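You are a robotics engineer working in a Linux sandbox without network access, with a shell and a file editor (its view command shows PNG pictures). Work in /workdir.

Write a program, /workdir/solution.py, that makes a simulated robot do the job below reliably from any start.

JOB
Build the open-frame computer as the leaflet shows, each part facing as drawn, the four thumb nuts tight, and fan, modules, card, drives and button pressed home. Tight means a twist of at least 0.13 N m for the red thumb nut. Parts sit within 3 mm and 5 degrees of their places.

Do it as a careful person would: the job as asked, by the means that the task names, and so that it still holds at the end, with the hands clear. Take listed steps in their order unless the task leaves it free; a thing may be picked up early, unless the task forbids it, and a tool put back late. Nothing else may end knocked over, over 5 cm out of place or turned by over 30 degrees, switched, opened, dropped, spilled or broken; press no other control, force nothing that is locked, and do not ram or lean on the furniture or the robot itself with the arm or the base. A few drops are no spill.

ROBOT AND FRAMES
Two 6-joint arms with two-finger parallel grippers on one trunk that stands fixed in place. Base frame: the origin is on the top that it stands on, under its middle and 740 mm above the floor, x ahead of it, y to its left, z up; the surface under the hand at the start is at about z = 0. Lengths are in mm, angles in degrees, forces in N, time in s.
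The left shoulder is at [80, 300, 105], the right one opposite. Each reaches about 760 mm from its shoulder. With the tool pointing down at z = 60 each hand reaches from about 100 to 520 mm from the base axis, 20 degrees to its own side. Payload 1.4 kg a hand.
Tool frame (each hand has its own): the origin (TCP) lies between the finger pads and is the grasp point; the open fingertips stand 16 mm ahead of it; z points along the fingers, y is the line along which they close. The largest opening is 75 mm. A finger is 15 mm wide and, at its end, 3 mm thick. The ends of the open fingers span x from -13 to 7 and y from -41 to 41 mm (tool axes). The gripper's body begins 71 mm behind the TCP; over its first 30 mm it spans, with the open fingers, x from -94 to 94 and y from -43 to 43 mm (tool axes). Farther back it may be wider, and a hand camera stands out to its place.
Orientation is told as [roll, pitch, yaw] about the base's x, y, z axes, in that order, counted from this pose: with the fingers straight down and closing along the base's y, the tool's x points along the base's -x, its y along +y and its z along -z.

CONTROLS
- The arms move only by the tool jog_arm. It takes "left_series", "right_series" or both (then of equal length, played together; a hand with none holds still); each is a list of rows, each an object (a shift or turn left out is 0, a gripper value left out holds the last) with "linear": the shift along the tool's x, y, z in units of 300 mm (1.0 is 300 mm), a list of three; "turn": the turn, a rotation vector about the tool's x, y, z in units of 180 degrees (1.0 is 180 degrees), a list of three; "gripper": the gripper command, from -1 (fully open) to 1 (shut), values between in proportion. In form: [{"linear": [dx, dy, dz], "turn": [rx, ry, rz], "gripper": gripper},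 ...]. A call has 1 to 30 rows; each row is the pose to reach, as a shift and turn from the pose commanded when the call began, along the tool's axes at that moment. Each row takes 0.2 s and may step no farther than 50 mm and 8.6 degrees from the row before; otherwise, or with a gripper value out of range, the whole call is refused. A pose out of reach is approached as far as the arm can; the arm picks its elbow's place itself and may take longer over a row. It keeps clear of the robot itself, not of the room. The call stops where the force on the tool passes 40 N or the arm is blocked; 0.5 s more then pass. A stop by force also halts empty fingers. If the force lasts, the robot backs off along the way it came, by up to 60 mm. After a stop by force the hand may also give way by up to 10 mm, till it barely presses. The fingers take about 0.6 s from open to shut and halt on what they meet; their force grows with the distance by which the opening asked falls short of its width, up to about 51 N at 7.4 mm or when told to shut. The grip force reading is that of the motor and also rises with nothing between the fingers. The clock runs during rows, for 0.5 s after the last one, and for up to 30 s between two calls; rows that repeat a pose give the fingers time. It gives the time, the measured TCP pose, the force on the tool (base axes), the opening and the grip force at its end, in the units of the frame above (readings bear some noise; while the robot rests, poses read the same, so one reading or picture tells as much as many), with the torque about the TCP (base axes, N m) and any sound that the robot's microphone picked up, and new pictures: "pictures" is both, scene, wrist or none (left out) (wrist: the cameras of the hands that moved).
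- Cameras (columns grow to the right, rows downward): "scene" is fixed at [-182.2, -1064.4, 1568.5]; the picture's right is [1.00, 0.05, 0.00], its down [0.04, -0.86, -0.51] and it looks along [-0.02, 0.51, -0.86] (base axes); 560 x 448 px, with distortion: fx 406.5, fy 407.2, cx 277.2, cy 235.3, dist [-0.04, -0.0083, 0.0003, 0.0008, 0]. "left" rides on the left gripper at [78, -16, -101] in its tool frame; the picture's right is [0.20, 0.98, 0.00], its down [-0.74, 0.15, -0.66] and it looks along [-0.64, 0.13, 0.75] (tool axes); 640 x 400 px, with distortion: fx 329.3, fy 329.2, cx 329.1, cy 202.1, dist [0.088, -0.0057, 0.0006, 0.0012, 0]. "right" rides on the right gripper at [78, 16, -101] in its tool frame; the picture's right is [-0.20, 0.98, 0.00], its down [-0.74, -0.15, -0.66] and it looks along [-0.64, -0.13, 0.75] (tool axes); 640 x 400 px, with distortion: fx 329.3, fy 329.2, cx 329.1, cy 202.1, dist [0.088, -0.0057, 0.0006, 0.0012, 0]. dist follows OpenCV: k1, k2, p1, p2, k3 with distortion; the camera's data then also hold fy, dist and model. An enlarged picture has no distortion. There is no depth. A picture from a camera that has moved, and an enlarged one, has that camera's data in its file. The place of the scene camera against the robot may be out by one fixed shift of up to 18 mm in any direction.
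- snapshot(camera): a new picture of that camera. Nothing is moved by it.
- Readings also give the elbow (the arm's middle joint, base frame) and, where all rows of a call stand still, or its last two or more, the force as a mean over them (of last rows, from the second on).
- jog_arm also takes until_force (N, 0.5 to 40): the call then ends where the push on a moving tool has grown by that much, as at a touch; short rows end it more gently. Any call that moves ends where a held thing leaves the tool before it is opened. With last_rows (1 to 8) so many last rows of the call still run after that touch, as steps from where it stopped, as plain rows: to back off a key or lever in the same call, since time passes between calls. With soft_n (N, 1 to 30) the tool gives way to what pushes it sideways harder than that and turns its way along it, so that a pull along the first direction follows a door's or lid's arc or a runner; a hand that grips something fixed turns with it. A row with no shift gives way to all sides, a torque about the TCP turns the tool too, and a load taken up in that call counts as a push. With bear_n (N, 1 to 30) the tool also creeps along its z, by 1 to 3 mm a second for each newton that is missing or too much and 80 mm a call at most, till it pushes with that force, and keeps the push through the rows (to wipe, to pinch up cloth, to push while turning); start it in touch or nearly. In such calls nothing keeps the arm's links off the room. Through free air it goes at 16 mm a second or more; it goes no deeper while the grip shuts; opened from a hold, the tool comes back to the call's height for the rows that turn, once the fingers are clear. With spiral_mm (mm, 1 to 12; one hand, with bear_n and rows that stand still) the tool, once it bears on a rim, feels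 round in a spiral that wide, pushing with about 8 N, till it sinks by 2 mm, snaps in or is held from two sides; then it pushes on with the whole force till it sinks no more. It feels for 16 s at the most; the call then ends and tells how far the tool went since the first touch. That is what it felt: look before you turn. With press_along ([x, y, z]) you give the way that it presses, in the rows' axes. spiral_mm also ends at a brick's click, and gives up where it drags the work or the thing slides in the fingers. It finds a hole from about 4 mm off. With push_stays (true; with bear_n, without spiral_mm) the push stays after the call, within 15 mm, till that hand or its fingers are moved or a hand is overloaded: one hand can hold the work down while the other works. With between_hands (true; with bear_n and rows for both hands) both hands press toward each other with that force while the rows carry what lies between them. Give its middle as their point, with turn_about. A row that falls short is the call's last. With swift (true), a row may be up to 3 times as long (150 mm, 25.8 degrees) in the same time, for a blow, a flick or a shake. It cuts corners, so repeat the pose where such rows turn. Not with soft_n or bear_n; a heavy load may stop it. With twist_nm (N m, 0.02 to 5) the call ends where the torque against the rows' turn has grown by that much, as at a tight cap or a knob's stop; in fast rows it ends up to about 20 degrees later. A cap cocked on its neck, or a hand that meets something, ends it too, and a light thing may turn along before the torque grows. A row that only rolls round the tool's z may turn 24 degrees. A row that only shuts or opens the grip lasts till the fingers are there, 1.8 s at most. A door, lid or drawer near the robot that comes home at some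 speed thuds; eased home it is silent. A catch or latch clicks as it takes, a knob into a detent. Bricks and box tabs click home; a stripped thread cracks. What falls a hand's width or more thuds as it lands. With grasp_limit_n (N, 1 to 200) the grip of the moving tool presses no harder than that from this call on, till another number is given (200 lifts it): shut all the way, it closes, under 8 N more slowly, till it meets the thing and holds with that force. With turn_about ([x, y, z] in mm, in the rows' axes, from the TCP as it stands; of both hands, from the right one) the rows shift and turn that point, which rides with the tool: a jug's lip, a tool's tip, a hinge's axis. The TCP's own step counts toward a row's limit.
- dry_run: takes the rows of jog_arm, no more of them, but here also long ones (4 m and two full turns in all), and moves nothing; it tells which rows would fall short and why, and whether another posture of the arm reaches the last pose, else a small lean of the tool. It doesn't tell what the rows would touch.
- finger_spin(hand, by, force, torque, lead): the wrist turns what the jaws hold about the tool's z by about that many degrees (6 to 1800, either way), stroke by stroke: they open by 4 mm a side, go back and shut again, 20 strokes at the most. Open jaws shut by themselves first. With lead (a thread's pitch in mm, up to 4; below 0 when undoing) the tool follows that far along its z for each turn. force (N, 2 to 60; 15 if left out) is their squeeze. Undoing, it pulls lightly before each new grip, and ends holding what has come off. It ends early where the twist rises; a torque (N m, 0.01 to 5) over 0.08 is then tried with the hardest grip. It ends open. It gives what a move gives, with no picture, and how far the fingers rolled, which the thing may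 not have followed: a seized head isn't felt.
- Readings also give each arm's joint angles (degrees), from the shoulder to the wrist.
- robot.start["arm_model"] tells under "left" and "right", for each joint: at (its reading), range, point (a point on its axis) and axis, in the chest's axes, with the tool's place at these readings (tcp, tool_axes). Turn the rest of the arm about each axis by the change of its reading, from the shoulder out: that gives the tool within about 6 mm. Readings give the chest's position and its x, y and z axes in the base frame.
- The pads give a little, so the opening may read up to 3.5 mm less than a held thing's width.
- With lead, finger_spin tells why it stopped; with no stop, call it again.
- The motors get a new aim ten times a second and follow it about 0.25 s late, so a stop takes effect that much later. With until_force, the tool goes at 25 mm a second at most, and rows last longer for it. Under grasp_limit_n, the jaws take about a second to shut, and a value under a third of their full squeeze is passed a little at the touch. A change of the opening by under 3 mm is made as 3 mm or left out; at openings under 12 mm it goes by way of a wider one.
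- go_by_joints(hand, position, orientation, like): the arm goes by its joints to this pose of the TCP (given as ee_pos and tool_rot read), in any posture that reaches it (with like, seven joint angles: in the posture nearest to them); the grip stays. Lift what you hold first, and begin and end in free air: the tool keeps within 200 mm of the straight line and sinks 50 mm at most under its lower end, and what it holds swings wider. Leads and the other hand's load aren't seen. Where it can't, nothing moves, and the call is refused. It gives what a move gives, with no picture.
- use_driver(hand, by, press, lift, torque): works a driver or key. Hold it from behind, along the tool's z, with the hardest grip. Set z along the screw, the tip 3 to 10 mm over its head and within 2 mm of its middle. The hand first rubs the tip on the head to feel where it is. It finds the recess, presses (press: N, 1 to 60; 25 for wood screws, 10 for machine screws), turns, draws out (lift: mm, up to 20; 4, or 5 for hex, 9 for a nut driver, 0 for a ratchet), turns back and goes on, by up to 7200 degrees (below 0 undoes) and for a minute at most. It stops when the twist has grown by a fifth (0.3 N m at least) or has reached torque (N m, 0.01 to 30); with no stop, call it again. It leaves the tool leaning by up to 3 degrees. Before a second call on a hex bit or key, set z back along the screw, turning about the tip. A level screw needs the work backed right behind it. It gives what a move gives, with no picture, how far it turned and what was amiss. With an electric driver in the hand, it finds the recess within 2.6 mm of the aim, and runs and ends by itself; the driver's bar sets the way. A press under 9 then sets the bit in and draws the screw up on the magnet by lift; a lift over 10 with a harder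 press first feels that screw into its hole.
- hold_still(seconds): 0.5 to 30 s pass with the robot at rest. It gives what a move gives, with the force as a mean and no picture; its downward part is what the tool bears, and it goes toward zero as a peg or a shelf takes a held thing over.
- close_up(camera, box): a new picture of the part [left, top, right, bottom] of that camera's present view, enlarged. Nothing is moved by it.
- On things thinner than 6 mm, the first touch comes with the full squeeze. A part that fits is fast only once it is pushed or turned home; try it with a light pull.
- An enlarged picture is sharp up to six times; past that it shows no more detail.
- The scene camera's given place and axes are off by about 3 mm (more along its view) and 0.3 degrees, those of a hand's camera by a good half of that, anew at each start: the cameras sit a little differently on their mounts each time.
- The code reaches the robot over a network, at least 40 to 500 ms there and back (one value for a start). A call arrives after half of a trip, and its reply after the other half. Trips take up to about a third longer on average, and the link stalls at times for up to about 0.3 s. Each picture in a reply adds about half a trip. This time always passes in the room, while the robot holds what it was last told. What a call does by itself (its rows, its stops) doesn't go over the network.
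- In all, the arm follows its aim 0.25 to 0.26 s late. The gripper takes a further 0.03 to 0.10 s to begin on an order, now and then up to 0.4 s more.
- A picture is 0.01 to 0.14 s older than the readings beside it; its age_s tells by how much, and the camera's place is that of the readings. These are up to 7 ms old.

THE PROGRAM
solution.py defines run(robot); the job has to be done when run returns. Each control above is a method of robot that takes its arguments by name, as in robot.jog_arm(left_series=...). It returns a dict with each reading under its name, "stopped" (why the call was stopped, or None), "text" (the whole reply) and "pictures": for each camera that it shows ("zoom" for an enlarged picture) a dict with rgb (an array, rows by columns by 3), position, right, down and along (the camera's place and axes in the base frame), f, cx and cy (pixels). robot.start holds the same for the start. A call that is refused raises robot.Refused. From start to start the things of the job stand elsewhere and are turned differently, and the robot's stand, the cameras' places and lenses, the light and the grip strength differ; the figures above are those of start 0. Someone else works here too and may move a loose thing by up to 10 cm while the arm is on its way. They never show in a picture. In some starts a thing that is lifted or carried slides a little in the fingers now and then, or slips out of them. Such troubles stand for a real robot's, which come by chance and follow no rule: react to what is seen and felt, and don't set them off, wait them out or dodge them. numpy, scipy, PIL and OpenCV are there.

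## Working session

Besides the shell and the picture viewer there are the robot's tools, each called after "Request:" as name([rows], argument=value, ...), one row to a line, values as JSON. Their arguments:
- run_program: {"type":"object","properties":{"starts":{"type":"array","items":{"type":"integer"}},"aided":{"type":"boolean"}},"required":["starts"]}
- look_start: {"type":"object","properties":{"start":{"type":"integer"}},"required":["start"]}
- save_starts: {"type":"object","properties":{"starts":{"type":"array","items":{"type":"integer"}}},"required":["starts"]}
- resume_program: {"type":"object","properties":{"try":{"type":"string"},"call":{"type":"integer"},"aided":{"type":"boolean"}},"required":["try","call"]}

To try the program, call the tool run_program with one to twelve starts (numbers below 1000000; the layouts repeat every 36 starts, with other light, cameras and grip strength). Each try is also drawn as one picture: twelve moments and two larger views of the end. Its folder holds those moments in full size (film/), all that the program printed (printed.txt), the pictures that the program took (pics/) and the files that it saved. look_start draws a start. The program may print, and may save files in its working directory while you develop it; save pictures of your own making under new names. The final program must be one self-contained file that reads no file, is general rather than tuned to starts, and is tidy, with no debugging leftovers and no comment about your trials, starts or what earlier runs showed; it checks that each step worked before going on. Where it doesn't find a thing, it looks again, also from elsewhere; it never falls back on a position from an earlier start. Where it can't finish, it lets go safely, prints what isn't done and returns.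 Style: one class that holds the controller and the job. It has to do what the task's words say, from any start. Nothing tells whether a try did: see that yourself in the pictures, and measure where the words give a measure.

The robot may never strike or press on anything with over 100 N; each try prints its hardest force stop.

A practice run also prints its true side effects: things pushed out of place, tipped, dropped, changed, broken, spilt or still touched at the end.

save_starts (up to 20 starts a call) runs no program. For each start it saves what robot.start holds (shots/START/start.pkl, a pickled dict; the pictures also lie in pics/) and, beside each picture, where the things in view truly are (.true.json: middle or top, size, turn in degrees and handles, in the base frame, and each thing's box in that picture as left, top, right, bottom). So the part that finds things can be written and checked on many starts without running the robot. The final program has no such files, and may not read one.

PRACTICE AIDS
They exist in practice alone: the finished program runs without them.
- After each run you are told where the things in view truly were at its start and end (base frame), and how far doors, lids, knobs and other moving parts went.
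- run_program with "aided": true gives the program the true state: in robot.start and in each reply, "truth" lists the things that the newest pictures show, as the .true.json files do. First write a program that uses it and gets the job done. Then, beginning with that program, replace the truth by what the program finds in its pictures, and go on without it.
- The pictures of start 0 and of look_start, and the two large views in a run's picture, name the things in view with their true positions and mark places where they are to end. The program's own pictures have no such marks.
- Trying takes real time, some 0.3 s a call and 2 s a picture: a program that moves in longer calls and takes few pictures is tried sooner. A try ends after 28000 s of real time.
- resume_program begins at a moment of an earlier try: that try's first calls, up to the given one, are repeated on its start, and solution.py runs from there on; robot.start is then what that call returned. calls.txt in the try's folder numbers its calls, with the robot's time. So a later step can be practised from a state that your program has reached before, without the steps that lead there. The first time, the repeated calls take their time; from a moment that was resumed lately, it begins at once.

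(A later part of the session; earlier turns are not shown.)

Request:
run_program(starts=[0], aided=true)

```text
start 0: the program ran to its end; ended at 1 s after 9 calls; force stops 0; side effects: none; picture: runs/004_start0/film.png
truly, at the start (base frame, mm): open frame middle [342.0, -252.0, 23.0], turned -88.0 degrees; green motherboard middle [292.0, 39.0, 36.0], turned -90.0 degrees; white spacer middle [194.0, -620.0, 8.0], turned -143.0 degrees; cpu chip middle [336.0, -502.0, 16.0], turned -59.0 degrees; heat sink middle [328.0, -620.0, 18.0], turned -84.0 degrees; red thumb nut middle [473.0, -615.0, 10.0], turned -132.0 degrees; red thumb nut middle [432.0, -557.0, 10.0], turned -86.0 degrees; heat sink fan middle [91.0, 90.0, 8.0], turned 33.0 degrees; ram module middle [528.0, 7.0, 21.0], turned -65.0 degrees; ram module middle [562.0, 24.0, 21.0], turned -65.0 degrees; graphics card middle [185.0, -756.0, 42.0], turned -68.0 degrees; solid-state drive middle [425.0, 202.0, 54.0], turned -104.0 degrees; solid-state drive middle [435.0, 241.0, 54.0], turned -104.0 degrees; start button middle [134.0, -496.0, 12.0], turned -113.0 degrees; drive stand middle [430.0, 222.0, 11.0], turned -104.0 degrees; card stand middle [189.0, -757.0, 8.0], turned -68.0 degrees
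truly, at the end (base frame, mm): open frame middle [342.0, -252.0, 23.0], turned -88.0 degrees; green motherboard middle [292.0, 39.0, 36.0], turned -90.0 degrees; white spacer middle [194.0, -620.0, 8.0], turned -143.0 degrees; cpu chip middle [336.0, -502.0, 16.0], turned -59.0 degrees; heat sink middle [328.0, -620.0, 18.0], turned -84.0 degrees; red thumb nut middle [473.0, -615.0, 10.0], turned -132.0 degrees; red thumb nut middle [432.0, -557.0, 10.0], turned -86.0 degrees; heat sink fan middle [91.0, 90.0, 8.0], turned 33.0 degrees; ram module middle [528.0, 7.0, 21.0], turned -65.0 degrees; ram module middle [562.0, 24.0, 21.0], turned -65.0 degrees; graphics card middle [185.0, -756.0, 42.0], turned -68.0 degrees; solid-state drive middle [425.0, 202.0, 54.0], turned -104.0 degrees; solid-state drive middle [435.0, 241.0, 54.0], turned -104.0 degrees; start button middle [134.0, -496.0, 12.0], turned -113.0 degrees; drive stand middle [430.0, 222.0, 11.0], turned -104.0 degrees; card stand middle [189.0, -757.0, 8.0], turned -68.0 degrees
gb': (445, 560, 3)}
6.27 times; it has an f, cx and cy of its own {'position': array([ -182.2, -1064.4,  1568.5]), 'right': array([0.999 , 0.0458, 0.    ]), 'down': array([ 0.0394, -0.8593, -0.5099]), 'along': array([-0.0233,  0.5094, -0.8602]), 'f': 2549.9, 'cx': -1038.2, 'cy': 193.1, 'age_s': 0.085, 'rgb': (445, 560, 3)}
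5.44 times; it has an f, cx and cy of its own {'position': array([ -182.2, -1064.4,  1568.5]), 'right': array([0.999 , 0.0458, 0.    ]), 'down': array([ 0.0394, -0.8593, -0.5099]), 'along': array([-0.0233,  0.5094, -0.8602]), 'f': 2212.6, 'cx': -895.1, 'cy': -162.5, 'age_s': 0.062, 'rgb': (445, 560, 3)}
6.23 times; it has an f, cx and cy of its own {'position': array([ -182.2, -1064.4,  1568.5]), 'right': array([0.999 , 0.0458, 0.    ]), 'down': array([ 0.0394, -0.8593, -0.5099]), 'along': array([-0.0233,  0.5094, -0.8602]), 'f': 2534.2, 'cx': -1291.3, 'cy': 97.6, 'age_s': 0.085, 'rgb': (445, 560, 3)}
6.18 times; it has an f, cx and cy of its own {'position': array([ -182.2, -1064.4,  1568.5]), 'right': array([0.999 , 0.0458, 0.    ]), 'down': array([ 0.0394, -0.8593, -0.5099]), 'along': array([-0.0233,  0.5094, -0.8602]), 'f': 2512.5, 'cx': -1280.3, 'cy': -216.5, 'age_s': 0.109, 'rgb': (445, 560, 3)}
4.91 times; it has an f, cx and cy of its own {'position': array([ -182.2, -1064.4,  1568.5]), 'right': array([0.999 , 0.0458, 0.    ]), 'down': array([ 0.0394, -0.8593, -0.5099]), 'along': array([-0.0233,  0.5094, -0.8602]), 'f': 1995.9, 'cx': -401.5, 'cy': 298.4, 'age_s': 0.075, 'rgb': (445, 560, 3)}
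5.52 times; it has an f, cx and cy of its own {'position': array([ -182.2, -1064.4,  1568.5]), 'right': array([0.999 , 0.0458, 0.    ]), 'down': array([ 0.0394, -0.8593, -0.5099]), 'along': array([-0.0233,  0.5094, -0.8602]), 'f': 2243.6, 'cx': -457.6, 'cy': 85.4, 'age_s': 0.052, 'rgb': (445, 560, 3)}
3.96 times; it has an f, cx and cy of its own {'position': array([ -182.2, -1064.4,  1568.5]), 'right': array([0.999 , 0.0458, 0.    ]), 'down': array([ 0.0394, -0.8593, -0.5099]), 'along': array([-0.0233,  0.5094, -0.8602]), 'f': 1610.2, 'cx': -252.3, 'cy': -216.5, 'age_s': 0.076, 'rgb': (445, 560, 3)}
5.03 times; it has an f, cx and cy of its own {'position': array([ -182.2, -1064.4,  1568.5]), 'right': array([0.999 , 0.0458, 0.    ]), 'down': array([ 0.0394, -0.8593, -0.5099]), 'along': array([-0.0233,  0.5094, -0.8602]), 'f': 2046.6, 'cx': -265.9, 'cy': 452.1, 'age_s': 0.099, 'rgb': (445, 560, 3)}
No module named 'torch'
4.12.0 1.16.1 2.3.5
```

```bash
cd /workdir; ls -R runs/004_start0 | head -50; head -c 1500 runs/004_start0/printed.txt; cat runs/004_start0/calls.txt
```

```text
runs/004_start0:
calls.txt
film
film.png
pics
printed.txt
solution.py

runs/004_start0/film:
00_0s.png
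01_0s.png
02_0s.png
03_0s.png
04_0s.png
05_0s.png
06_1s.png
07_1s.png
08_1s.png
09_1s.png
10_1s.png
11_1s.png

runs/004_start0/pics:
000_left.json
000_left.png
000_right.json
000_right.png
000_scene.json
000_scene.png
001_zoom.json
001_zoom.png
002_zoom.json
002_zoom.png
003_zoom.json
003_zoom.png
004_zoom.json
004_zoom.png
005_zoom.json
005_zoom.png
006_zoom.json
006_zoom.png
007_zoom.json
007_zoom.png
008_zoom.json
008_zoom.png
009_zoom.json
009_zoom.png
/workdir/runs/004_start0 3.13.15 (main, Aug  5 2026, 12:25:43) [GCC 15.3.0] ['.link', 'solution.py', 'printed.txt', 'pics']
['Refused', 'start']
dict_keys(['stopped', 'text', 'time', 'left_ee_pos', 'left_tool_rot', 'left_force', 'left_ft_torque', 'left_gripper_width', 'left_grip_force', 'left_joint angles', 'left_elbow', 'right_ee_pos', 'right_tool_rot', 'right_force', 'right_ft_torque', 'right_gripper_width', 'right_grip_force', 'right_joint angles', 'right_elbow', 'chest position', 'chest axes', 'truth', 'pictures', 'arm_model'])
[{'name': 'open frame', 'centre': [342.0, -252.0, 23.0], 'size': [336.0, 196.0, 46.0], 'yaw': -88.0, 'tilt': 0, 'foot_top_z': [0.0, 46.0]}, {'name': 'green motherboard', 'centre': [292.0, 39.0, 36.0], 'size': [203.0, 170.0, 32.0], 'yaw': -90.0, 'tilt': 0, 'foot_top_z': [20.0, 52.0]}, {'name': 'white spacer', 'centre': [194.0, -620.0, 8.0], 'size': [13.0, 13.0, 16.0], 'yaw': -143.0, 'tilt': 0, 'foot_top_z': [0.0, 16.0]}, {'name': 'cpu chip', 'centre': [336.0, -502.0, 16.0], 'size': [38.0, 38.0, 4.0], 'yaw': -59.0, 'tilt': 0, 'foot_top_z': [14.0, 19.0]}, {'name': 'heat sink', 'centre': [328.0, -620.0, 18.0], 'size': [128.0, 56.0, 35.0], 'yaw': -84.0, 'tilt': 0, 'foot_top_z': [0.0, 35.0]}, {'name': 'red thumb nut', 'centre': [473.0, -615.0, 10.0], 'size': [18.0, 18.0, 20.0], 'yaw': -132.0, 'tilt':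 0, 'foot_top_z': [0.0, 20.0]}, {'name': 'red thumb nut', 'centre': [432.0, -557.0, 10.0], 'size': [18.0, 18.0, 20.0], 'yaw': -86.0, 'tilt': 0, 'foot_top_z':1 0.1 s close_up
2 0.2 s close_up
3 0.3 s close_up
4 0.4 s close_up
5 0.5 s close_up
6 0.6 s close_up
7 0.7 s close_up
8 0.8 s close_up
9 0.9 s close_up
```

View /workdir/runs/004_start0/film.png

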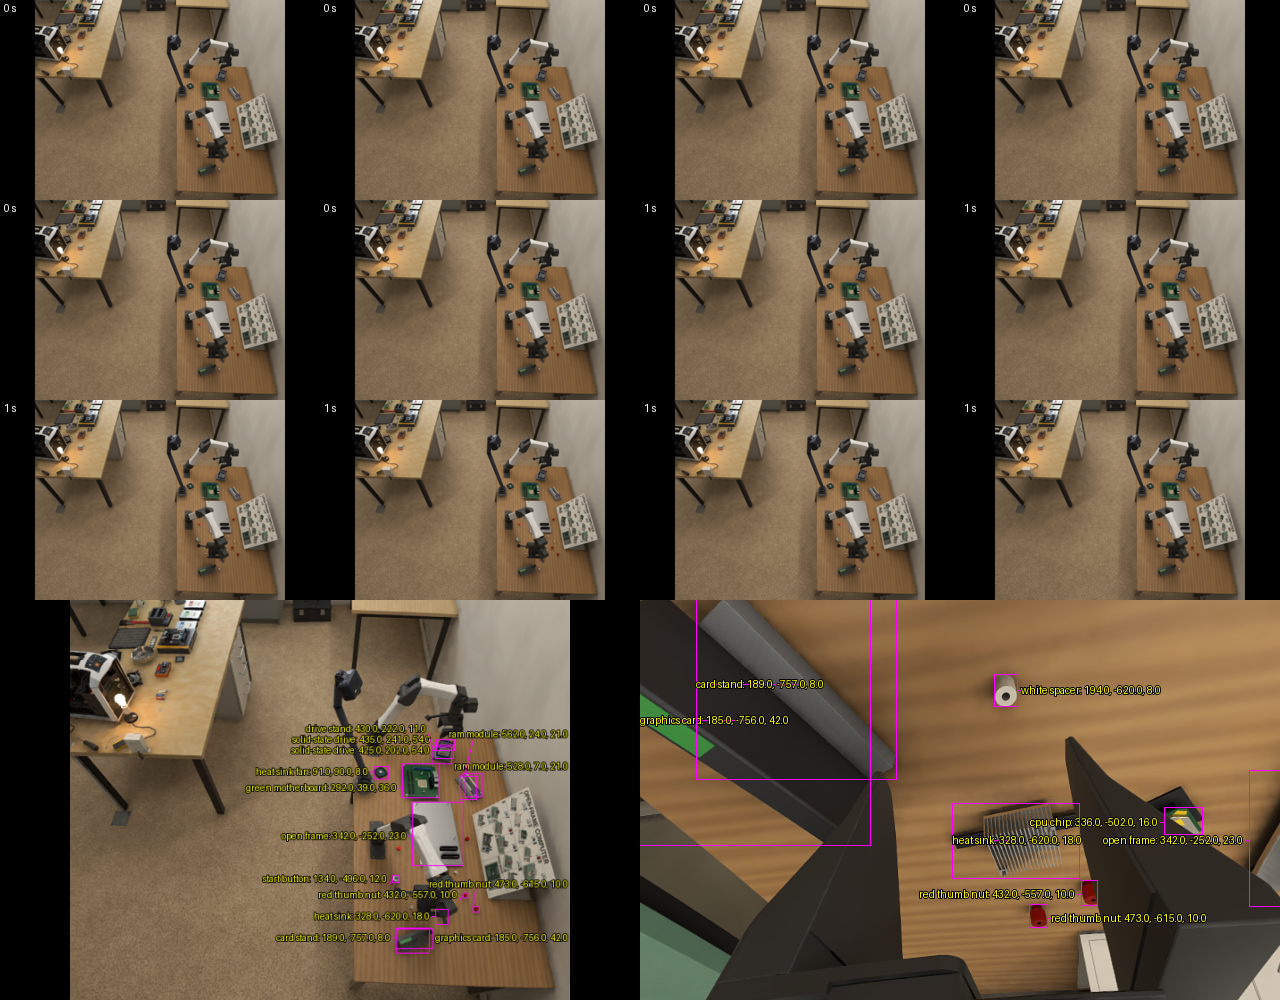

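```bash
cd /workdir; cat > mont.py <<'E'
import sys,cv2,numpy as np
def mont(ims,cols,scale=1.0,labels=None):
    ims=[cv2.resize(i,None,fx=scale,fy=scale,interpolation=cv2.INTER_AREA if scale<1 else cv2.INTER_CUBIC) if scale!=1 else i.copy() for i in ims]
    h=max(i.shape[0] for i in ims); w=max(i.shape[1] for i in ims)
    rows=(len(ims)+cols-1)//cols
    o=np.zeros((rows*h,cols*w,3),np.uint8)
    for k,i in enumerate(ims):
        if labels: cv2.putText(i,labels[k],(4,14),cv2.FONT_HERSHEY_SIMPLEX,0.5,(0,255,255),1)
        o[k//cols*h:k//cols*h+i.shape[0],k%cols*w:k%cols*w+i.shape[1]]=i
    return o
if __name__=='__main__':
    out,cols,scale=sys.argv[1],int(sys.argv[2]),float(sys.argv[3])
    fs=sys.argv[4:]
    cv2.imwrite(out,mont([cv2.imread(f) for f in fs],cols,scale,[f.split('/')[-1][:-4] for f in fs]))
E
cd runs/004_start0/pics; python3 ../../../mont.py /tmp/m.png 3 1 00[1-9]_zoom.png
```

```text
(no output)
```

View /tmp/m.png

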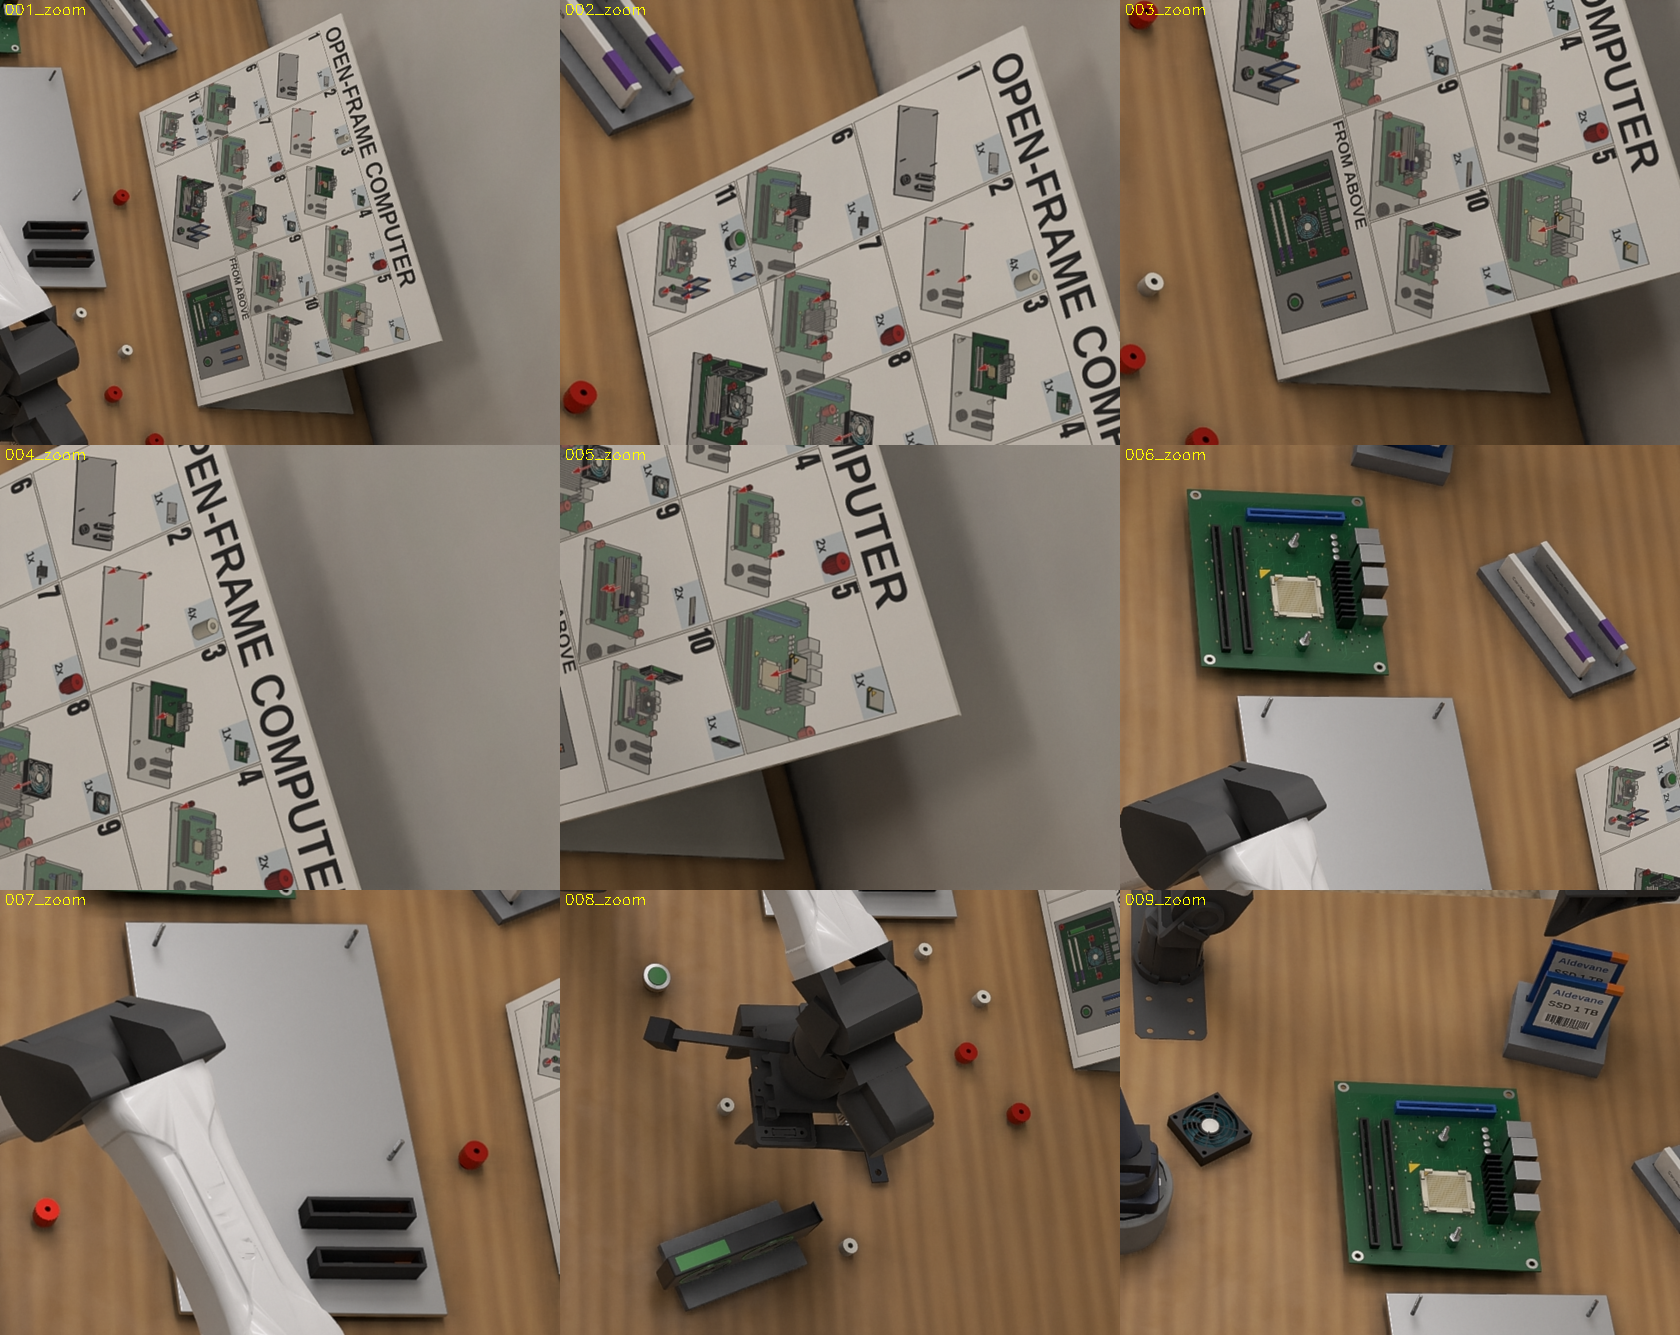

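```bash
cd /workdir; cat > k0.py <<'E'
import pickle,numpy as np
from scipy.spatial.transform import Rotation as Rot
np.set_printoptions(precision=2,suppress=True,linewidth=200)
for s in [0,1,2,4,5,15,26]:
  d=pickle.load(open(f'shots/{s}/start.pkl','rb'))
  for h in ['left','right']:
    m=d['arm_model'][h]
    at=np.array(m['at']);P=np.array(m['point']);A=np.array(m['axis']);tcp=np.array(m['tcp']);ax=np.array(m['tool_axes']).T
    # move to zero config
    zero=np.array([0,0,0,90,0,90,0.])
    T=np.eye(4);pts=[];axs=[]
    for i in range(7):
        if i==2: continue
        pts.append(T[:3,:3]@P[i]+T[:3,3]);axs.append(T[:3,:3]@A[i])
        R=Rot.from_rotvec(A[i]/np.linalg.norm(A[i])*np.radians(zero[i]-at[i])).as_matrix()
        M=np.eye(4);M[:3,:3]=R;M[:3,3]=P[i]-R@P[i];T=T@M
    print(s,h,np.array(pts).round(1).tolist(),(T[:3,:3]@tcp+T[:3,3]).round(1),d['chest position'])
    if s==0: print(np.array(axs),T[:3,:3]@ax)
E
python3 k0.py; for s in 0 1 2 3 4 5 6 7; do python3 -c "
import pickle,numpy as np
d=pickle.load(open('shots/$s/start.pkl','rb'))
from scipy.spatial.transform import Rotation as Rot
np.set_printoptions(precision=3,suppress=True,linewidth=200)
for h in ['left','right']:
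    p=d['pictures'][h];R=Rot.from_euler('xyz',d[h+'_tool_rot'],degrees=True).as_matrix()@np.diag([-1,1,-1.])
    print(h,R.T@(p['position']-d[h+'_ee_pos']),R.T@p['right'],R.T@p['along'],p['f'],p['cx'],p['cy'],p['dist'],p['rgb'].shape)
"; done
```

```text
0 left [[60.0, 300.0, -40.9], [80.0, 299.9, 0.0], [80.1, 300.0, 264.0], [325.0, 300.0, 324.1], [399.0, 300.0, 363.5], [434.3, 300.0, 324.0]] [565.4 300.  280.1] [-0.0, 0.0, 105.1]
[[ 0.  0. -1.]
 [-0.  1.  0.]
 [-0.  1. -0.]
 [-0.  1.  0.]
 [ 0. -0.  1.]
 [-1. -0. -0.]] [[-0. -0.  1.]
 [ 0.  1.  0.]
 [-1.  0.  0.]]
0 right [[60.0, -300.0, -40.9], [80.0, -300.0, 0.0], [80.0, -299.9, 264.0], [325.0, -300.0, 324.0], [398.9, -299.9, 363.5], [434.2, -300.0, 324.1]] [ 565.2 -300.   280. ] [-0.0, 0.0, 105.1]
[[ 0.  0.  1.]
 [-0.  1.  0.]
 [-0.  1. -0.]
 [-0.  1. -0.]
 [ 0.  0. -1.]
 [ 1.  0.  0.]] [[ 0. -0.  1.]
 [ 0.  1.  0.]
 [-1.  0.  0.]]
1 left [[60.0, 300.0, -40.9], [80.0, 299.9, 0.0], [80.0, 300.0, 264.0], [325.0, 300.0, 324.0], [399.1, 300.0, 363.5], [434.3, 300.0, 324.0]] [565.4 300.  280. ] [0.1, 0.2, 105.0]
1 right [[60.0, -300.0, -40.9], [80.0, -300.0, -0.0], [79.9, -300.0, 264.1], [325.0, -300.0, 324.0], [399.0, -300.0, 363.5], [434.3, -300.0, 324.1]] [ 565.3 -300.   280.1] [0.1, 0.2, 105.0]
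2 left [[60.0, 300.0, -40.9], [80.0, 300.0, -0.0], [80.0, 300.0, 264.1], [324.9, 300.0, 324.0], [398.9, 300.0, 363.5], [434.3, 300.0, 324.1]] [565.2 300.  280. ] [0.1, -0.0, 105.2]
2 right [[60.0, -300.0, -40.9], [80.0, -300.0, 0.0], [80.0, -300.0, 264.1], [325.0, -300.0, 324.0], [399.0, -300.0, 363.5], [434.3, -300.0, 324.1]] [ 565.3 -300.   280.2] [0.1, -0.0, 105.2]
4 left [[60.0, 300.0, -40.9], [80.0, 300.0, 0.0], [80.0, 300.0, 264.0], [325.0, 300.0, 324.0], [398.9, 300.0, 363.5], [434.3, 300.0, 324.0]] [565.2 300.  280. ] [0.1, -0.1, 105.0]
4 right [[60.0, -300.0, -40.9], [80.0, -299.9, 0.0], [80.0, -300.0, 264.0], [325.0, -300.0, 324.0], [399.0, -300.0, 363.4], [434.2, -300.0, 324.0]] [ 565.3 -300.   280. ] [0.1, -0.1, 105.0]
5 left [[60.0, 300.0, -40.9], [80.0, 300.0, -0.0], [80.0, 299.9, 264.0], [325.0, 299.9, 324.1], [399.1, 300.0, 363.6], [434.3, 300.0, 324.0]] [565.3 300.  280. ] [0.1, -0.1, 105.0]
5 right [[60.0, -300.0, -40.9], [80.0, -300.0, 0.0], [80.0, -300.0, 264.0], [325.0, -300.0, 324.0], [399.0, -300.0, 363.5], [434.3, -299.9, 323.9]] [ 565.3 -299.9  279.9] [0.1, -0.1, 105.0]
15 left [[60.0, 300.0, -40.9], [80.0, 300.0, 0.0], [80.0, 300.0, 264.0], [325.0, 300.0, 324.0], [399.0, 300.0, 363.5], [434.3, 299.9, 324.1]] [565.2 300.  280. ] [-0.1, -0.1, 105.1]
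15 right [[60.0, -300.0, -40.9], [80.0, -300.0, 0.0], [80.0, -300.0, 264.0], [325.0, -300.0, 324.1], [399.0, -300.0, 363.6], [434.3, -300.0, 324.1]] [ 565.3 -300.   280.1] [-0.1, -0.1, 105.1]
26 left [[60.0, 300.0, -40.9], [80.0, 300.0, -0.0], [80.0, 300.0, 264.0], [325.0, 300.0, 324.1], [399.1, 300.0, 363.5], [434.4, 300.0, 324.0]] [565.4 300.  280. ] [0.0, -0.1, 104.9]
26 right [[60.0, -300.0, -40.9], [80.0, -300.0, 0.0], [80.0, -299.9, 264.1], [325.0, -300.0, 324.1], [399.0, -300.0, 363.6], [434.3, -300.0, 324.1]] [ 565.3 -300.   280.1] [0.0, -0.1, 104.9]
left [  77.488  -16.42  -101.522] [ 0.204  0.979 -0.001] [-0.644  0.135  0.753] 329.3 329.1 202.1 [ 0.088 -0.006  0.001  0.001  0.   ] (400, 640, 3)
right [  77.475   15.666 -100.34 ] [-0.202  0.979 -0.002] [-0.644 -0.131  0.753] 329.3 329.1 202.1 [ 0.088 -0.006  0.001  0.001  0.   ] (400, 640, 3)
left [  77.925  -16.293 -101.511] [ 0.203  0.979 -0.002] [-0.643  0.135  0.754] 329.3 329.1 202.1 [ 0.088 -0.006  0.001  0.001  0.   ] (400, 640, 3)
right [  77.979   16.423 -100.755] [-0.202  0.979 -0.001] [-0.643 -0.132  0.755] 329.3 329.1 202.1 [ 0.088 -0.006  0.001  0.001  0.   ] (400, 640, 3)
left [  78.182  -15.874 -101.766] [0.204 0.979 0.   ] [-0.643  0.134  0.754] 329.3 329.1 202.1 [ 0.088 -0.006  0.001  0.001  0.   ] (400, 640, 3)
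right [  77.058   16.3   -100.727] [-0.203  0.979  0.001] [-0.643 -0.134  0.754] 329.3 329.1 202.1 [ 0.088 -0.006  0.001  0.001  0.   ] (400, 640, 3)
left [  78.057  -16.038 -101.602] [0.202 0.979 0.   ] [-0.642  0.132  0.755] 329.3 329.1 202.1 [ 0.088 -0.006  0.001  0.001  0.   ] (400, 640, 3)
right [  77.794   16.54  -100.698] [-0.203  0.979 -0.001] [-0.643 -0.133  0.755] 329.3 329.1 202.1 [ 0.088 -0.006  0.001  0.001  0.   ] (400, 640, 3)
left [  77.389  -15.938 -101.375] [0.203 0.979 0.001] [-0.643  0.133  0.754] 329.3 329.1 202.1 [ 0.088 -0.006  0.001  0.001  0.   ] (400, 640, 3)
right [  78.006   15.845 -100.91 ] [-0.203  0.979  0.001] [-0.644 -0.134  0.753] 329.3 329.1 202.1 [ 0.088 -0.006  0.001  0.001  0.   ] (400, 640, 3)
left [  77.572  -15.786 -101.583] [0.204 0.979 0.   ] [-0.643  0.134  0.754] 329.3 329.1 202.1 [ 0.088 -0.006  0.001  0.001  0.   ] (400, 640, 3)
right [  77.274   16.127 -100.851] [-0.202  0.979  0.   ] [-0.643 -0.133  0.754] 329.3 329.1 202.1 [ 0.088 -0.006  0.001  0.001  0.   ] (400, 640, 3)
left [  77.394  -16.064 -101.589] [ 0.202  0.979 -0.002] [-0.643  0.134  0.754] 329.3 329.1 202.1 [ 0.088 -0.006  0.001  0.001  0.   ] (400, 640, 3)
right [  77.32    15.249 -100.795] [-0.203  0.979 -0.001] [-0.643 -0.133  0.755] 329.3 329.1 202.1 [ 0.088 -0.006  0.001  0.001  0.   ] (400, 640, 3)
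left [  77.981  -16.25  -101.538] [ 0.203  0.979 -0.001] [-0.644  0.134  0.753] 329.3 329.1 202.1 [ 0.088 -0.006  0.001  0.001  0.   ] (400, 640, 3)
right [  77.882   16.537 -101.095] [-0.202  0.979 -0.002] [-0.645 -0.132  0.753] 329.3 329.1 202.1 [ 0.088 -0.006  0.001  0.001  0.   ] (400, 640, 3)
```

```bash
mkdir -p /workdir/dev; cd /workdir/dev; cat > base.py <<'E'
import numpy as np, cv2, pickle, time
from scipy.spatial.transform import Rotation as Rot
np.set_printoptions(precision=2,suppress=True,linewidth=200)
R0=np.diag([-1.,1,-1])
def rv(v): return Rot.from_rotvec(v).as_matrix()
def logr(R): return Rot.from_matrix(R).as_rotvec()
def Rx(a): return rv([np.radians(a),0,0])
def Ry(a): return rv([0,np.radians(a),0])
def Rz(a): return rv([0,0,np.radians(a)])
def rpy(r,p,y): return Rz(y)@Ry(p)@Rx(r)@R0
def torpy(R): return Rot.from_matrix(R@R0).as_euler('xyz',degrees=True)
def pose(R,p):
    T=np.eye(4);T[:3,:3]=R;T[:3,3]=p;return T
def inv(T): return pose(T[:3,:3].T,-T[:3,:3].T@T[:3,3])
SG={'left':1,'right':-1}
TOOL0=np.array([[0,0,1.],[0,1,0],[-1,0,0]])
# canonical q: yaw(+z), shoulder, elbow(-90), wpitch, wyaw(+z), roll(+x)
def canon(h,j):
    s=-SG[h]
    return np.array([s*j[0],j[1],j[3]-90,j[4],-s*(j[5]-90),s*j[6]])
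def uncanon(h,q):
    s=-SG[h]
    return [s*q[0],q[1],0,q[2]+90,q[3],90-s*q[4],s*q[5]]
def chain(h,q):
    T=pose(Rz(q[0]),[60,300*SG[h],105]);o=[T]
    T=T@pose(Ry(q[1]),[20,0,0]);o.append(T)
    T=T@pose(Ry(q[2]),[0,0,264]);o.append(T)
    T=T@pose(Ry(q[3]),[245,0,60]);o.append(T)
    T=T@pose(Rz(q[4]),[74,0,0]);o.append(T)
    T=T@pose(Rx(q[5]),[0,0,0]);o.append(T)
    T=T@pose(TOOL0,[166.3,0,-44]);o.append(T)
    return o
def fk(h,q): return chain(h,q)[-1]
LF=np.hypot(245,60);AF=np.degrees(np.arctan2(60,245))
def ik(h,T):
    R=T[:3,:3];w=T[:3,3]-44*R[:,0]-166.3*R[:,2]-[60,300*SG[h],105]
    q0=np.degrees(np.arctan2(w[1],w[0]))
    M=Rz(-q0)@R@TOOL0.T
    pit=np.degrees(np.arctan2(-M[2,0],M[0,0]));yw=np.degrees(np.arcsin(np.clip(M[1,0],-1,1)));ro=np.degrees(np.arctan2(-M[1,2],M[1,1]))
    r=np.hypot(w[0],w[1])-20-74*np.cos(np.radians(pit));z=w[2]+74*np.sin(np.radians(pit))
    d=np.hypot(r,z)
    if d>264+LF or d<30: return None,264+LF-d
    a=np.degrees(np.arccos((264**2+d*d-LF*LF)/(2*264*d)));b=np.degrees(np.arccos((264**2+LF*LF-d*d)/(2*264*LF)))
    q1=90-np.degrees(np.arctan2(z,r))-a
    q2=90-b+AF
    q=np.array([q0,q1,q2,pit-q1-q2,yw,ro])
    m=min(140-abs(q0),118-q1,q1+88,85-q2,q2+88,88-abs(q[3]),88-abs(yw),118-abs(ro))
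    return q,m
class Bot:
    def __init__(s,robot):
        s.r=robot;s.last=robot.start;s.log=[];s.cmd={h:s.meas(h) for h in SG};s.n=0;s.t0=time.time()
        s.camT={h:inv(s.meas(h))@s.campose(robot.start['pictures'][h]) for h in SG if h in robot.start.get('pictures',{})}
    def campose(s,p):
        R=np.array([p['right'],p['down'],p['along']]).T;u,_,v=np.linalg.svd(R);return pose(u@v,p['position'])
    def meas(s,h): return pose(rpy(*s.last[h+'_tool_rot']),s.last[h+'_ee_pos'])
    def q(s,h): return canon(h,s.last[h+'_joint angles'])
    def call(s,name,**k):
        r=getattr(s.r,name)(**k);s.n+=1
        if 'left_ee_pos' in r: s.last=r
        return r
    def rows(s,h,T,step=30,ang=6,grip=None):
        D=inv(s.cmd[h])@T;v=logr(D[:3,:3]);d=D[:3,3]
        n=int(max(1,np.ceil(np.linalg.norm(d)/step),np.ceil(np.degrees(np.linalg.norm(v))/ang)))
        n=min(n,30)
        o=[{'linear':list(d*k/n/300),'turn':list(v*k/n/np.pi)} for k in range(1,n+1)]
        if grip is not None:
            for r in o:r['gripper']=grip
        return o
    def move(s,h,T,step=30,ang=6,grip=None,hold=0,**k):
        rows=s.rows(h,T,step,ang,grip);rows+=[rows[-1]]*hold
        r=s.call('jog_arm',**{h+'_series':rows},**k)
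        s.cmd[h]=T.copy() if not r['stopped'] else s.meas(h)
        if r['stopped']: print('STOP',r['stopped'])
        return r
    def goj(s,h,T):
        r=s.call('go_by_joints',hand=h,position=[float(x) for x in T[:3,3]],orientation=[float(x) for x in torpy(T[:3,:3])])
        s.cmd[h]=T.copy();return r
    def err(s,h,T):
        M=s.meas(h);return np.r_[M[:3,3]-T[:3,3],np.degrees(logr(M[:3,:3]@T[:3,:3].T))]
    def shot(s,cam,box=None,tag=''):
        r=s.call('close_up',camera=cam,box=[float(b) for b in box]) if box is not None else s.call('snapshot',camera=cam)
        p=dict(r['pictures']['zoom' if box is not None else cam]);p['cam']=cam;p['tag']=tag;p['truth']=r.get('truth')
        if cam!='scene': p['q']=s.q(cam);p['T']=s.meas(cam);p['cmd']=s.cmd[cam].copy();p['force']=s.last[cam+'_force'];p['torque']=s.last[cam+'_ft_torque'];p['width']=s.last[cam+'_gripper_width']
        s.log.append(p);return p
    def save(s): pickle.dump(s.log,open('log.pkl','wb'))
if __name__=='__main__':
    for st in [0,1,5]:
        d=pickle.load(open(f'../shots/{st}/start.pkl','rb'))
        for h in SG:
            T=pose(rpy(*d[h+'_tool_rot']),d[h+'_ee_pos']);q=canon(h,d[h+'_joint angles'])
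            print(q,ik(h,T),(inv(T)@fk(h,q))[:3,3],np.degrees(logr((inv(T)@fk(h,q))[:3,:3])))
    for yaw in [0,45,90,115]:
      print('yaw',yaw)
      for lean in [0,10,20,30]:
        for z in [10,40,80,120,160,200,250]:
            ok=[r for r in range(60,760,5) if ik('left',pose(Ry(-lean)@rpy(0,0,yaw),[60+r,300,z]))[1]>0]
            print(f' l{lean} z{z}:',(min(ok),max(ok)) if ok else None,end='')
        print()
E
python3 base.py
```

```text
[ -0.7  23.7 -13.6  78.8  -0.9  -0.8] (array([ -0.63,  23.74, -13.62,  78.87,  -0.89,  -0.83]), np.float64(9.12710539906827)) [-0.2  -0.46 -0.06] [ 0.02 -0.09  0.1 ]
[-62.4  22.5 -10.4  77.9  -0.6 -61.4] (array([-62.4 ,  22.45, -10.45,  77.88,  -0.63, -61.4 ]), np.float64(10.119138287212422)) [0.05 0.27 0.47] [-0.11  0.03  0.  ]
[62.5 22.4 -8.2 75.7  0.6 61.4] (array([62.44, 22.44, -8.2 , 75.74,  0.58, 61.35]), np.float64(12.263698762516142)) [ 0.28  0.35 -0.22] [-0.08 -0.02 -0.  ]
[  0.5  25.8 -16.2  81.4   0.6   0.6] (array([  0.5 ,  25.9 , -16.29,  81.48,   0.61,   0.6 ]), np.float64(6.523856420917511)) [ 0.04 -0.04 -0.2 ] [ 0.01 -0.09 -0.  ]
[ -0.6  25.3 -16.3  81.5  -0.8  -1. ] (array([ -0.58,  25.34, -16.22,  81.47,  -0.81,  -0.98]), np.float64(6.533513448562701)) [-0.15 -0.14 -0.53] [-0.01 -0.09  0.  ]
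[-78.2  16.4  -3.3  76.7  -0.2 -76.9] (array([-78.23,  16.36,  -3.33,  76.7 ,  -0.17, -76.93]), np.float64(11.301054295301483)) [-0.02  0.13  0.31] [-0.06  0.05  0.  ]
yaw 0
 l0 z10: (60, 465) l0 z40: (60, 455) l0 z80: (60, 425) l0 z120: (60, 390) l0 z160: (125, 320) l0 z200: None l0 z250: None
 l10 z10: (60, 510) l10 z40: (60, 500) l10 z80: (60, 480) l10 z120: (60, 455) l10 z160: (90, 415) l10 z200: (160, 345) l10 z250: None
 l20 z10: (60, 555) l20 z40: (60, 545) l20 z80: (60, 525) l20 z120: (60, 505) l20 z160: (70, 480) l20 z200: (110, 440) l20 z250: (205, 350)
 l30 z10: (60, 600) l30 z40: (60, 590) l30 z80: (60, 575) l30 z120: (60, 555) l30 z160: (60, 530) l30 z200: (80, 500) l30 z250: (130, 450)
yaw 45
 l0 z10: (60, 480) l0 z40: (60, 465) l0 z80: (60, 440) l0 z120: (65, 400) l0 z160: (135, 335) l0 z200: None l0 z250: None
 l10 z10: (60, 520) l10 z40: (60, 515) l10 z80: (60, 495) l10 z120: (60, 470) l10 z160: (95, 430) l10 z200: (165, 365) l10 z250: None
 l20 z10: (60, 565) l20 z40: (60, 555) l20 z80: (60, 540) l20 z120: (60, 520) l20 z160: (80, 495) l20 z200: (115, 455) l20 z250: (200, 370)
 l30 z10: (60, 610) l30 z40: (60, 600) l30 z80: (65, 585) l30 z120: (75, 565) l30 z160: (85, 545) l30 z200: (100, 515) l30 z250: (140, 470)
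yaw 90
 l0 z10: (60, 510) l0 z40: (60, 495) l0 z80: (60, 470) l0 z120: (90, 430) l0 z160: (160, 365) l0 z200: None l0 z250: None
 l10 z10: (60, 555) l10 z40: (60, 545) l10 z80: (60, 530) l10 z120: (80, 505) l10 z160: (120, 465) l10 z200: (180, 405) l10 z250: None
 l20 z10: (60, 595) l20 z40: (60, 590) l20 z80: (65, 575) l20 z120: (85, 555) l20 z160: (105, 530) l20 z200: (135, 495) l20 z250: (205, 425)
 l30 z10: (60, 640) l30 z40: (60, 630) l30 z80: (85, 620) l30 z120: (100, 600) l30 z160: (110, 580) l30 z200: (125, 555) l30 z250: (155, 510)
yaw 115
 l0 z10: (60, 530) l0 z40: (60, 515) l0 z80: (65, 490) l0 z120: (110, 450) l0 z160: (180, 380) l0 z200: None l0 z250: None
 l10 z10: (60, 575) l10 z40: (60, 565) l10 z80: (70, 550) l10 z120: (95, 525) l10 z160: (135, 490) l10 z200: (195, 430) l10 z250: None
 l20 z10: (60, 615) l20 z40: (60, 610) l20 z80: (85, 595) l20 z120: (100, 575) l20 z160: (120, 555) l20 z200: (145, 520) l20 z250: (210, 455)
 l30 z10: (60, 660) l30 z40: (60, 650) l30 z80: (100, 640) l30 z120: (110, 620) l30 z160: (125, 600) l30 z200: (135, 575) l30 z250: (160, 535)
```

```bash
cd /workdir; grep -o '"name": "computer leaflet[^}]*}' shots/25/pics/000_scene.true.json;  grep -oh '"name": "[a-z]* stand[^}]*}' shots/4/pics/000_scene.true.json; cat > solution.py <<'E'
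import sys; sys.path.insert(0,'/workdir/dev')
from base import *
def run(robot):
    b=Bot(robot);h='left'
    def at(x,y,z,yaw=0,lean=0,side=0):
        a=np.degrees(np.arctan2(y-300,x-60))
        T=pose(Rz(a)@Ry(-lean)@Rx(side)@Rz(-a)@rpy(0,0,yaw),[x,y,z])
        q,m=ik(h,T)
        if m<1: print('unreach',x,y,z,yaw,lean,side,q,m);return False
        t=time.time();r=b.move(h,T);print('move',(x,y,z,yaw,lean,side),b.err(h,T),r[h+'_force'],r[h+'_ft_torque'],r['time'],round(time.time()-t,2));return True
    at(398,293,200,0,20)
    at(400,224,260,0,35)
    t=time.time();p=b.shot(h,tag='leaf');print('shot',time.time()-t)
    for y in (0,70,140):
        for x in (130,240,350,460):
            b.shot(h,[x,y,x+128,y+80],tag='leafz')
    print('shots',time.time()-t)
    for args in [(330,240,200,0,15),(330,240,140,0,0),(330,160,120,0,0),(330,320,120,0,0),(300,300,140,-90,0),(300,180,140,60,0),(330,150,120,-120,0),(330,150,140,-60,0),(300,300,200,0,20),
                 (330,549,200,20,15),(330,549,140,0,0),(330,549,110,0,0),(300,590,130,90,0),(300,590,130,140,0),(300,549,130,45,0),(300,520,130,-60,0),(300,520,200,-30,20)]:
        if at(*args): b.shot(h,tag='v')
    b.save()
E
```

```text
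"name": "computer leaflet", "centre": [621.0, 224.0, 133.0], "size": [420.0, 193.0, 265.0], "yaw": -92.0, "tilt": 0, "foot_top_z": [0.0, 265.0], "box": [404, 183, 483, 251]}
"name": "card stand", "centre": [352.0, -346.0, 8.0], "size": [60.0, 120.0, 15.0], "yaw": -57.0, "tilt": 0, "foot_top_z": [0.0, 15.0], "box": [480, 275, 494, 296]}
"name": "module stand", "centre": [423.0, 441.0, 5.0], "size": [152.0, 70.0, 10.0], "yaw": -87.0, "tilt": 0, "foot_top_z": [0.0, 11.0], "box": [375, 201, 398, 216]}
"name": "chip stand", "centre": [223.0, -102.0, 7.0], "size": [48.0, 48.0, 14.0], "yaw": -92.0, "tilt": 0, "foot_top_z": [0.0, 14.0], "box": [429, 268, 442, 274]}
"name": "drive stand", "centre": [233.0, 645.0, 11.0], "size": [80.0, 90.0, 22.0], "yaw": -76.0, "tilt": 0, "foot_top_z": [0.0, 22.0], "box": [337, 197, 354, 209]}
```

Request:
run_program(starts=[25], aided=true)

```text
start 25: the program ran to its end; ended at 67 s after 47 calls; force stops 0; side effects: none; picture: runs/005_start25/film.png
truly, at the start (base frame, mm): open frame middle [313.0, 240.0, 23.0], turned -90.0 degrees; green motherboard middle [304.0, 549.0, 36.0], turned -90.0 degrees; white spacer middle [554.0, -110.0, 8.0], turned 37.0 degrees; cpu chip middle [391.0, -12.0, 16.0], turned -70.0 degrees; heat sink middle [116.0, -70.0, 18.0], turned -176.0 degrees; red thumb nut middle [460.0, 193.0, 10.0], turned -158.0 degrees; heat sink fan middle [167.0, 771.0, 8.0], turned -39.0 degrees; ram module middle [472.0, 558.0, 21.0], turned -97.0 degrees; ram module middle [509.0, 553.0, 21.0], turned -97.0 degrees; graphics card middle [296.0, -211.0, 42.0], turned -71.0 degrees; solid-state drive middle [417.0, 701.0, 54.0], turned -101.0 degrees; solid-state drive middle [424.0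, 740.0, 54.0], turned -101.0 degrees; start button middle [466.0, 144.0, 12.0], turned 138.0 degrees; card stand middle [300.0, -212.0, 8.0], turned -71.0 degrees; computer leaflet middle [621.0, 224.0, 133.0], turned -92.0 degrees; module stand middle [491.0, 556.0, 5.0], turned -97.0 degrees
truly, at the end (base frame, mm): open frame middle [313.0, 240.0, 23.0], turned -90.0 degrees; green motherboard middle [304.0, 549.0, 36.0], turned -90.0 degrees; white spacer middle [554.0, -110.0, 8.0], turned 37.0 degrees; cpu chip middle [391.0, -12.0, 16.0], turned -70.0 degrees; heat sink middle [116.0, -70.0, 18.0], turned -176.0 degrees; heat sink fan middle [167.0, 771.0, 8.0], turned -39.0 degrees; ram module middle [472.0, 558.0, 21.0], turned -97.0 degrees; ram module middle [509.0, 553.0, 21.0], turned -97.0 degrees; graphics card middle [296.0, -211.0, 42.0], turned -71.0 degrees; solid-state drive middle [417.0, 701.0, 54.0], turned -101.0 degrees; solid-state drive middle [424.0, 740.0, 54.0], turned -101.0 degrees; start button middle [466.0, 144.0, 12.0], turned 138.0 degrees; card stand middle [300.0, -212.0, 8.0], turned -71.0 degrees; module stand middle [491.0, 556.0, 5.0], turned -97.0 degrees; drive stand middle [420.0, 720.0, 11.0], turned -101.0 degrees; chip stand middle [391.0, -12.0, 7.0], turned -70.0 degrees
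move (398, 293, 200, 0, 20, 0) [-1.8  -1.9  -1.3  -0.73  1.19 -0.23] [2.7, -0.1, 2.6] [-0.06, -0.02, -0.01] 1.5 0.33
move (400, 224, 260, 0, 35, 0) [ -3.7    3.7  -11.9    1.16   2.88  -0.76] [0.2, 0.7, -1.6] [0.04, 0.06, -0.01] 3.1 0.31
shot 0.5577983856201172
shots 5.01955771446228
move (330, 240, 200, 0, 15, 0) [ 8.8  -1.8  -0.9  -0.55 -0.77 -0.18] [4.5, -0.8, 2.1] [-0.01, -0.07, 0.0] 10.6 0.33
move (330, 240, 140, 0, 0, 0) [ 4.8  -1.1   6.9  -1.1  -2.1  -0.12] [0.1, 1.1, 2.6] [-0.07, -0.07, -0.05] 12.5 0.29
move (330, 160, 120, 0, 0, 0) [-8.4   5.2   0.2  -0.08  1.5  -1.5 ] [-3.4, 1.9, -1.7] [-0.02, 0.05, -0.06] 14.3 0.3
move (330, 320, 120, 0, 0, 0) [ 0.8  -3.7  -1.9  -0.31  0.9   1.5 ] [3.5, -0.3, 1.0] [-0.04, 0.01, 0.04] 16.8 0.42
move (300, 300, 140, -90, 0, 0) [ 7.   -0.2  -0.2  -0.49 -0.41  2.5 ] [2.8, -0.1, 2.1] [-0.05, -0.04, 0.04] 21.3 0.75
move (300, 180, 140, 60, 0, 0) [ 6.3   0.   -0.3  -0.58 -0.   -1.8 ] [3.3, 0.4, 1.4] [-0.06, 0.0, -0.04] 27.5 1.08
move (330, 150, 120, -120, 0, 0) [-0.1   0.9  -2.6   0.05  1.34  2.69] [4.0, -2.1, 0.9] [0.02, 0.04, 0.03] 34.8 1.22
move (330, 150, 140, -60, 0, 0) [-2.5  -3.1  -0.2  -0.81  0.02 -2.7 ] [-4.2, 2.1, -2.1] [-0.07, -0.01, -0.02] 38.0 0.54
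move (300, 300, 200, 0, 20, 0) [ 0.   -1.7  -0.1   0.2   0.6  -1.73] [2.2, -0.9, 2.8] [-0.04, 0.0, -0.05] 41.5 0.56
move (330, 549, 200, 20, 15, 0) [ 3.   -3.9   0.6  -0.12 -1.4   0.27] [-2.5, -3.2, -3.1] [-0.03, -0.06, 0.03] 44.6 0.49
unreach 330 549 140 0 0 0 [ 38.41  30.24 -27.27  87.03   0.    38.41] 0.9688422462879771
move (330, 549, 110, 0, 0, 0) [-3.8   2.    8.8   0.62 -0.99  2.21] [-0.2, 0.4, 1.4] [-0.02, 0.04, 0.04] 46.8 0.34
move (300, 590, 130, 90, 0, 0) [ 0.4 -2.  -1.9 -0.2  0.  -2.4] [-2.2, -4.0, -2.4] [0.0, -0.01, 0.0] 51.2 0.7
move (300, 590, 130, 140, 0, 0) [ 2.2  -2.6  -5.1  -1.25  0.7  -2.5 ] [3.7, 3.4, 2.3] [-0.03, 0.01, -0.01] 54.2 0.49
move (300, 549, 130, 45, 0, 0) [ 0.5   3.5   2.2   0.51 -0.63  2.5 ] [1.7, 2.1, 1.4] [-0.03, 0.02, 0.06] 58.7 0.72
move (300, 520, 130, -60, 0, 0) [-1.9   1.8  -1.9  -0.76  1.06  2.6 ] [3.1, 2.4, 1.6] [0.02, 0.01, 0.04] 63.5 0.77
move (300, 520, 200, -30, 20, 0) [-2.1  -0.8  -7.7  -1.77  1.57 -1.74] [-0.2, 1.5, 0.3] [-0.07, 0.01, -0.06] 66.0 0.38
```

```bash
cd /workdir; python3 - <<'E'
import pickle,cv2,numpy as np
from mont import mont
L=pickle.load(open('runs/005_start25/log.pkl','rb'))
z=[p for p in L if p['tag']=='leafz']
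# stitch
f=2400
W,H=3600,1700
o=np.zeros((H,W,3),np.uint8)
for p in z:
    s=f/p['f']
    M=np.array([[s,0,-s*p['cx']+(329-130)*f/329],[0,s,-s*p['cy']+202*f/329]])
    w=cv2.warpAffine(p['rgb'][...,::-1],M,(W,H));m=cv2.warpAffine(np.ones(p['rgb'].shape[:2],np.uint8)*255,M,(W,H))>254
    o[m]=w[m]
cv2.imwrite('/tmp/leaf_full.png',o[::-1,::-1])
cv2.imwrite('/tmp/m.png',cv2.resize(o[::-1,::-1],None,fx=.5,fy=.5,interpolation=cv2.INTER_AREA))
v=[p['rgb'][...,::-1] for p in L if p['tag'] in('v','leaf')]
cv2.imwrite('/tmp/m2.png',mont(v[:9],3,1,[str(i) for i in range(9)]))
cv2.imwrite('/tmp/m3.png',mont(v[9:],3,1,[str(i) for i in range(9,20)]))
E
```

```text
(no output)
```

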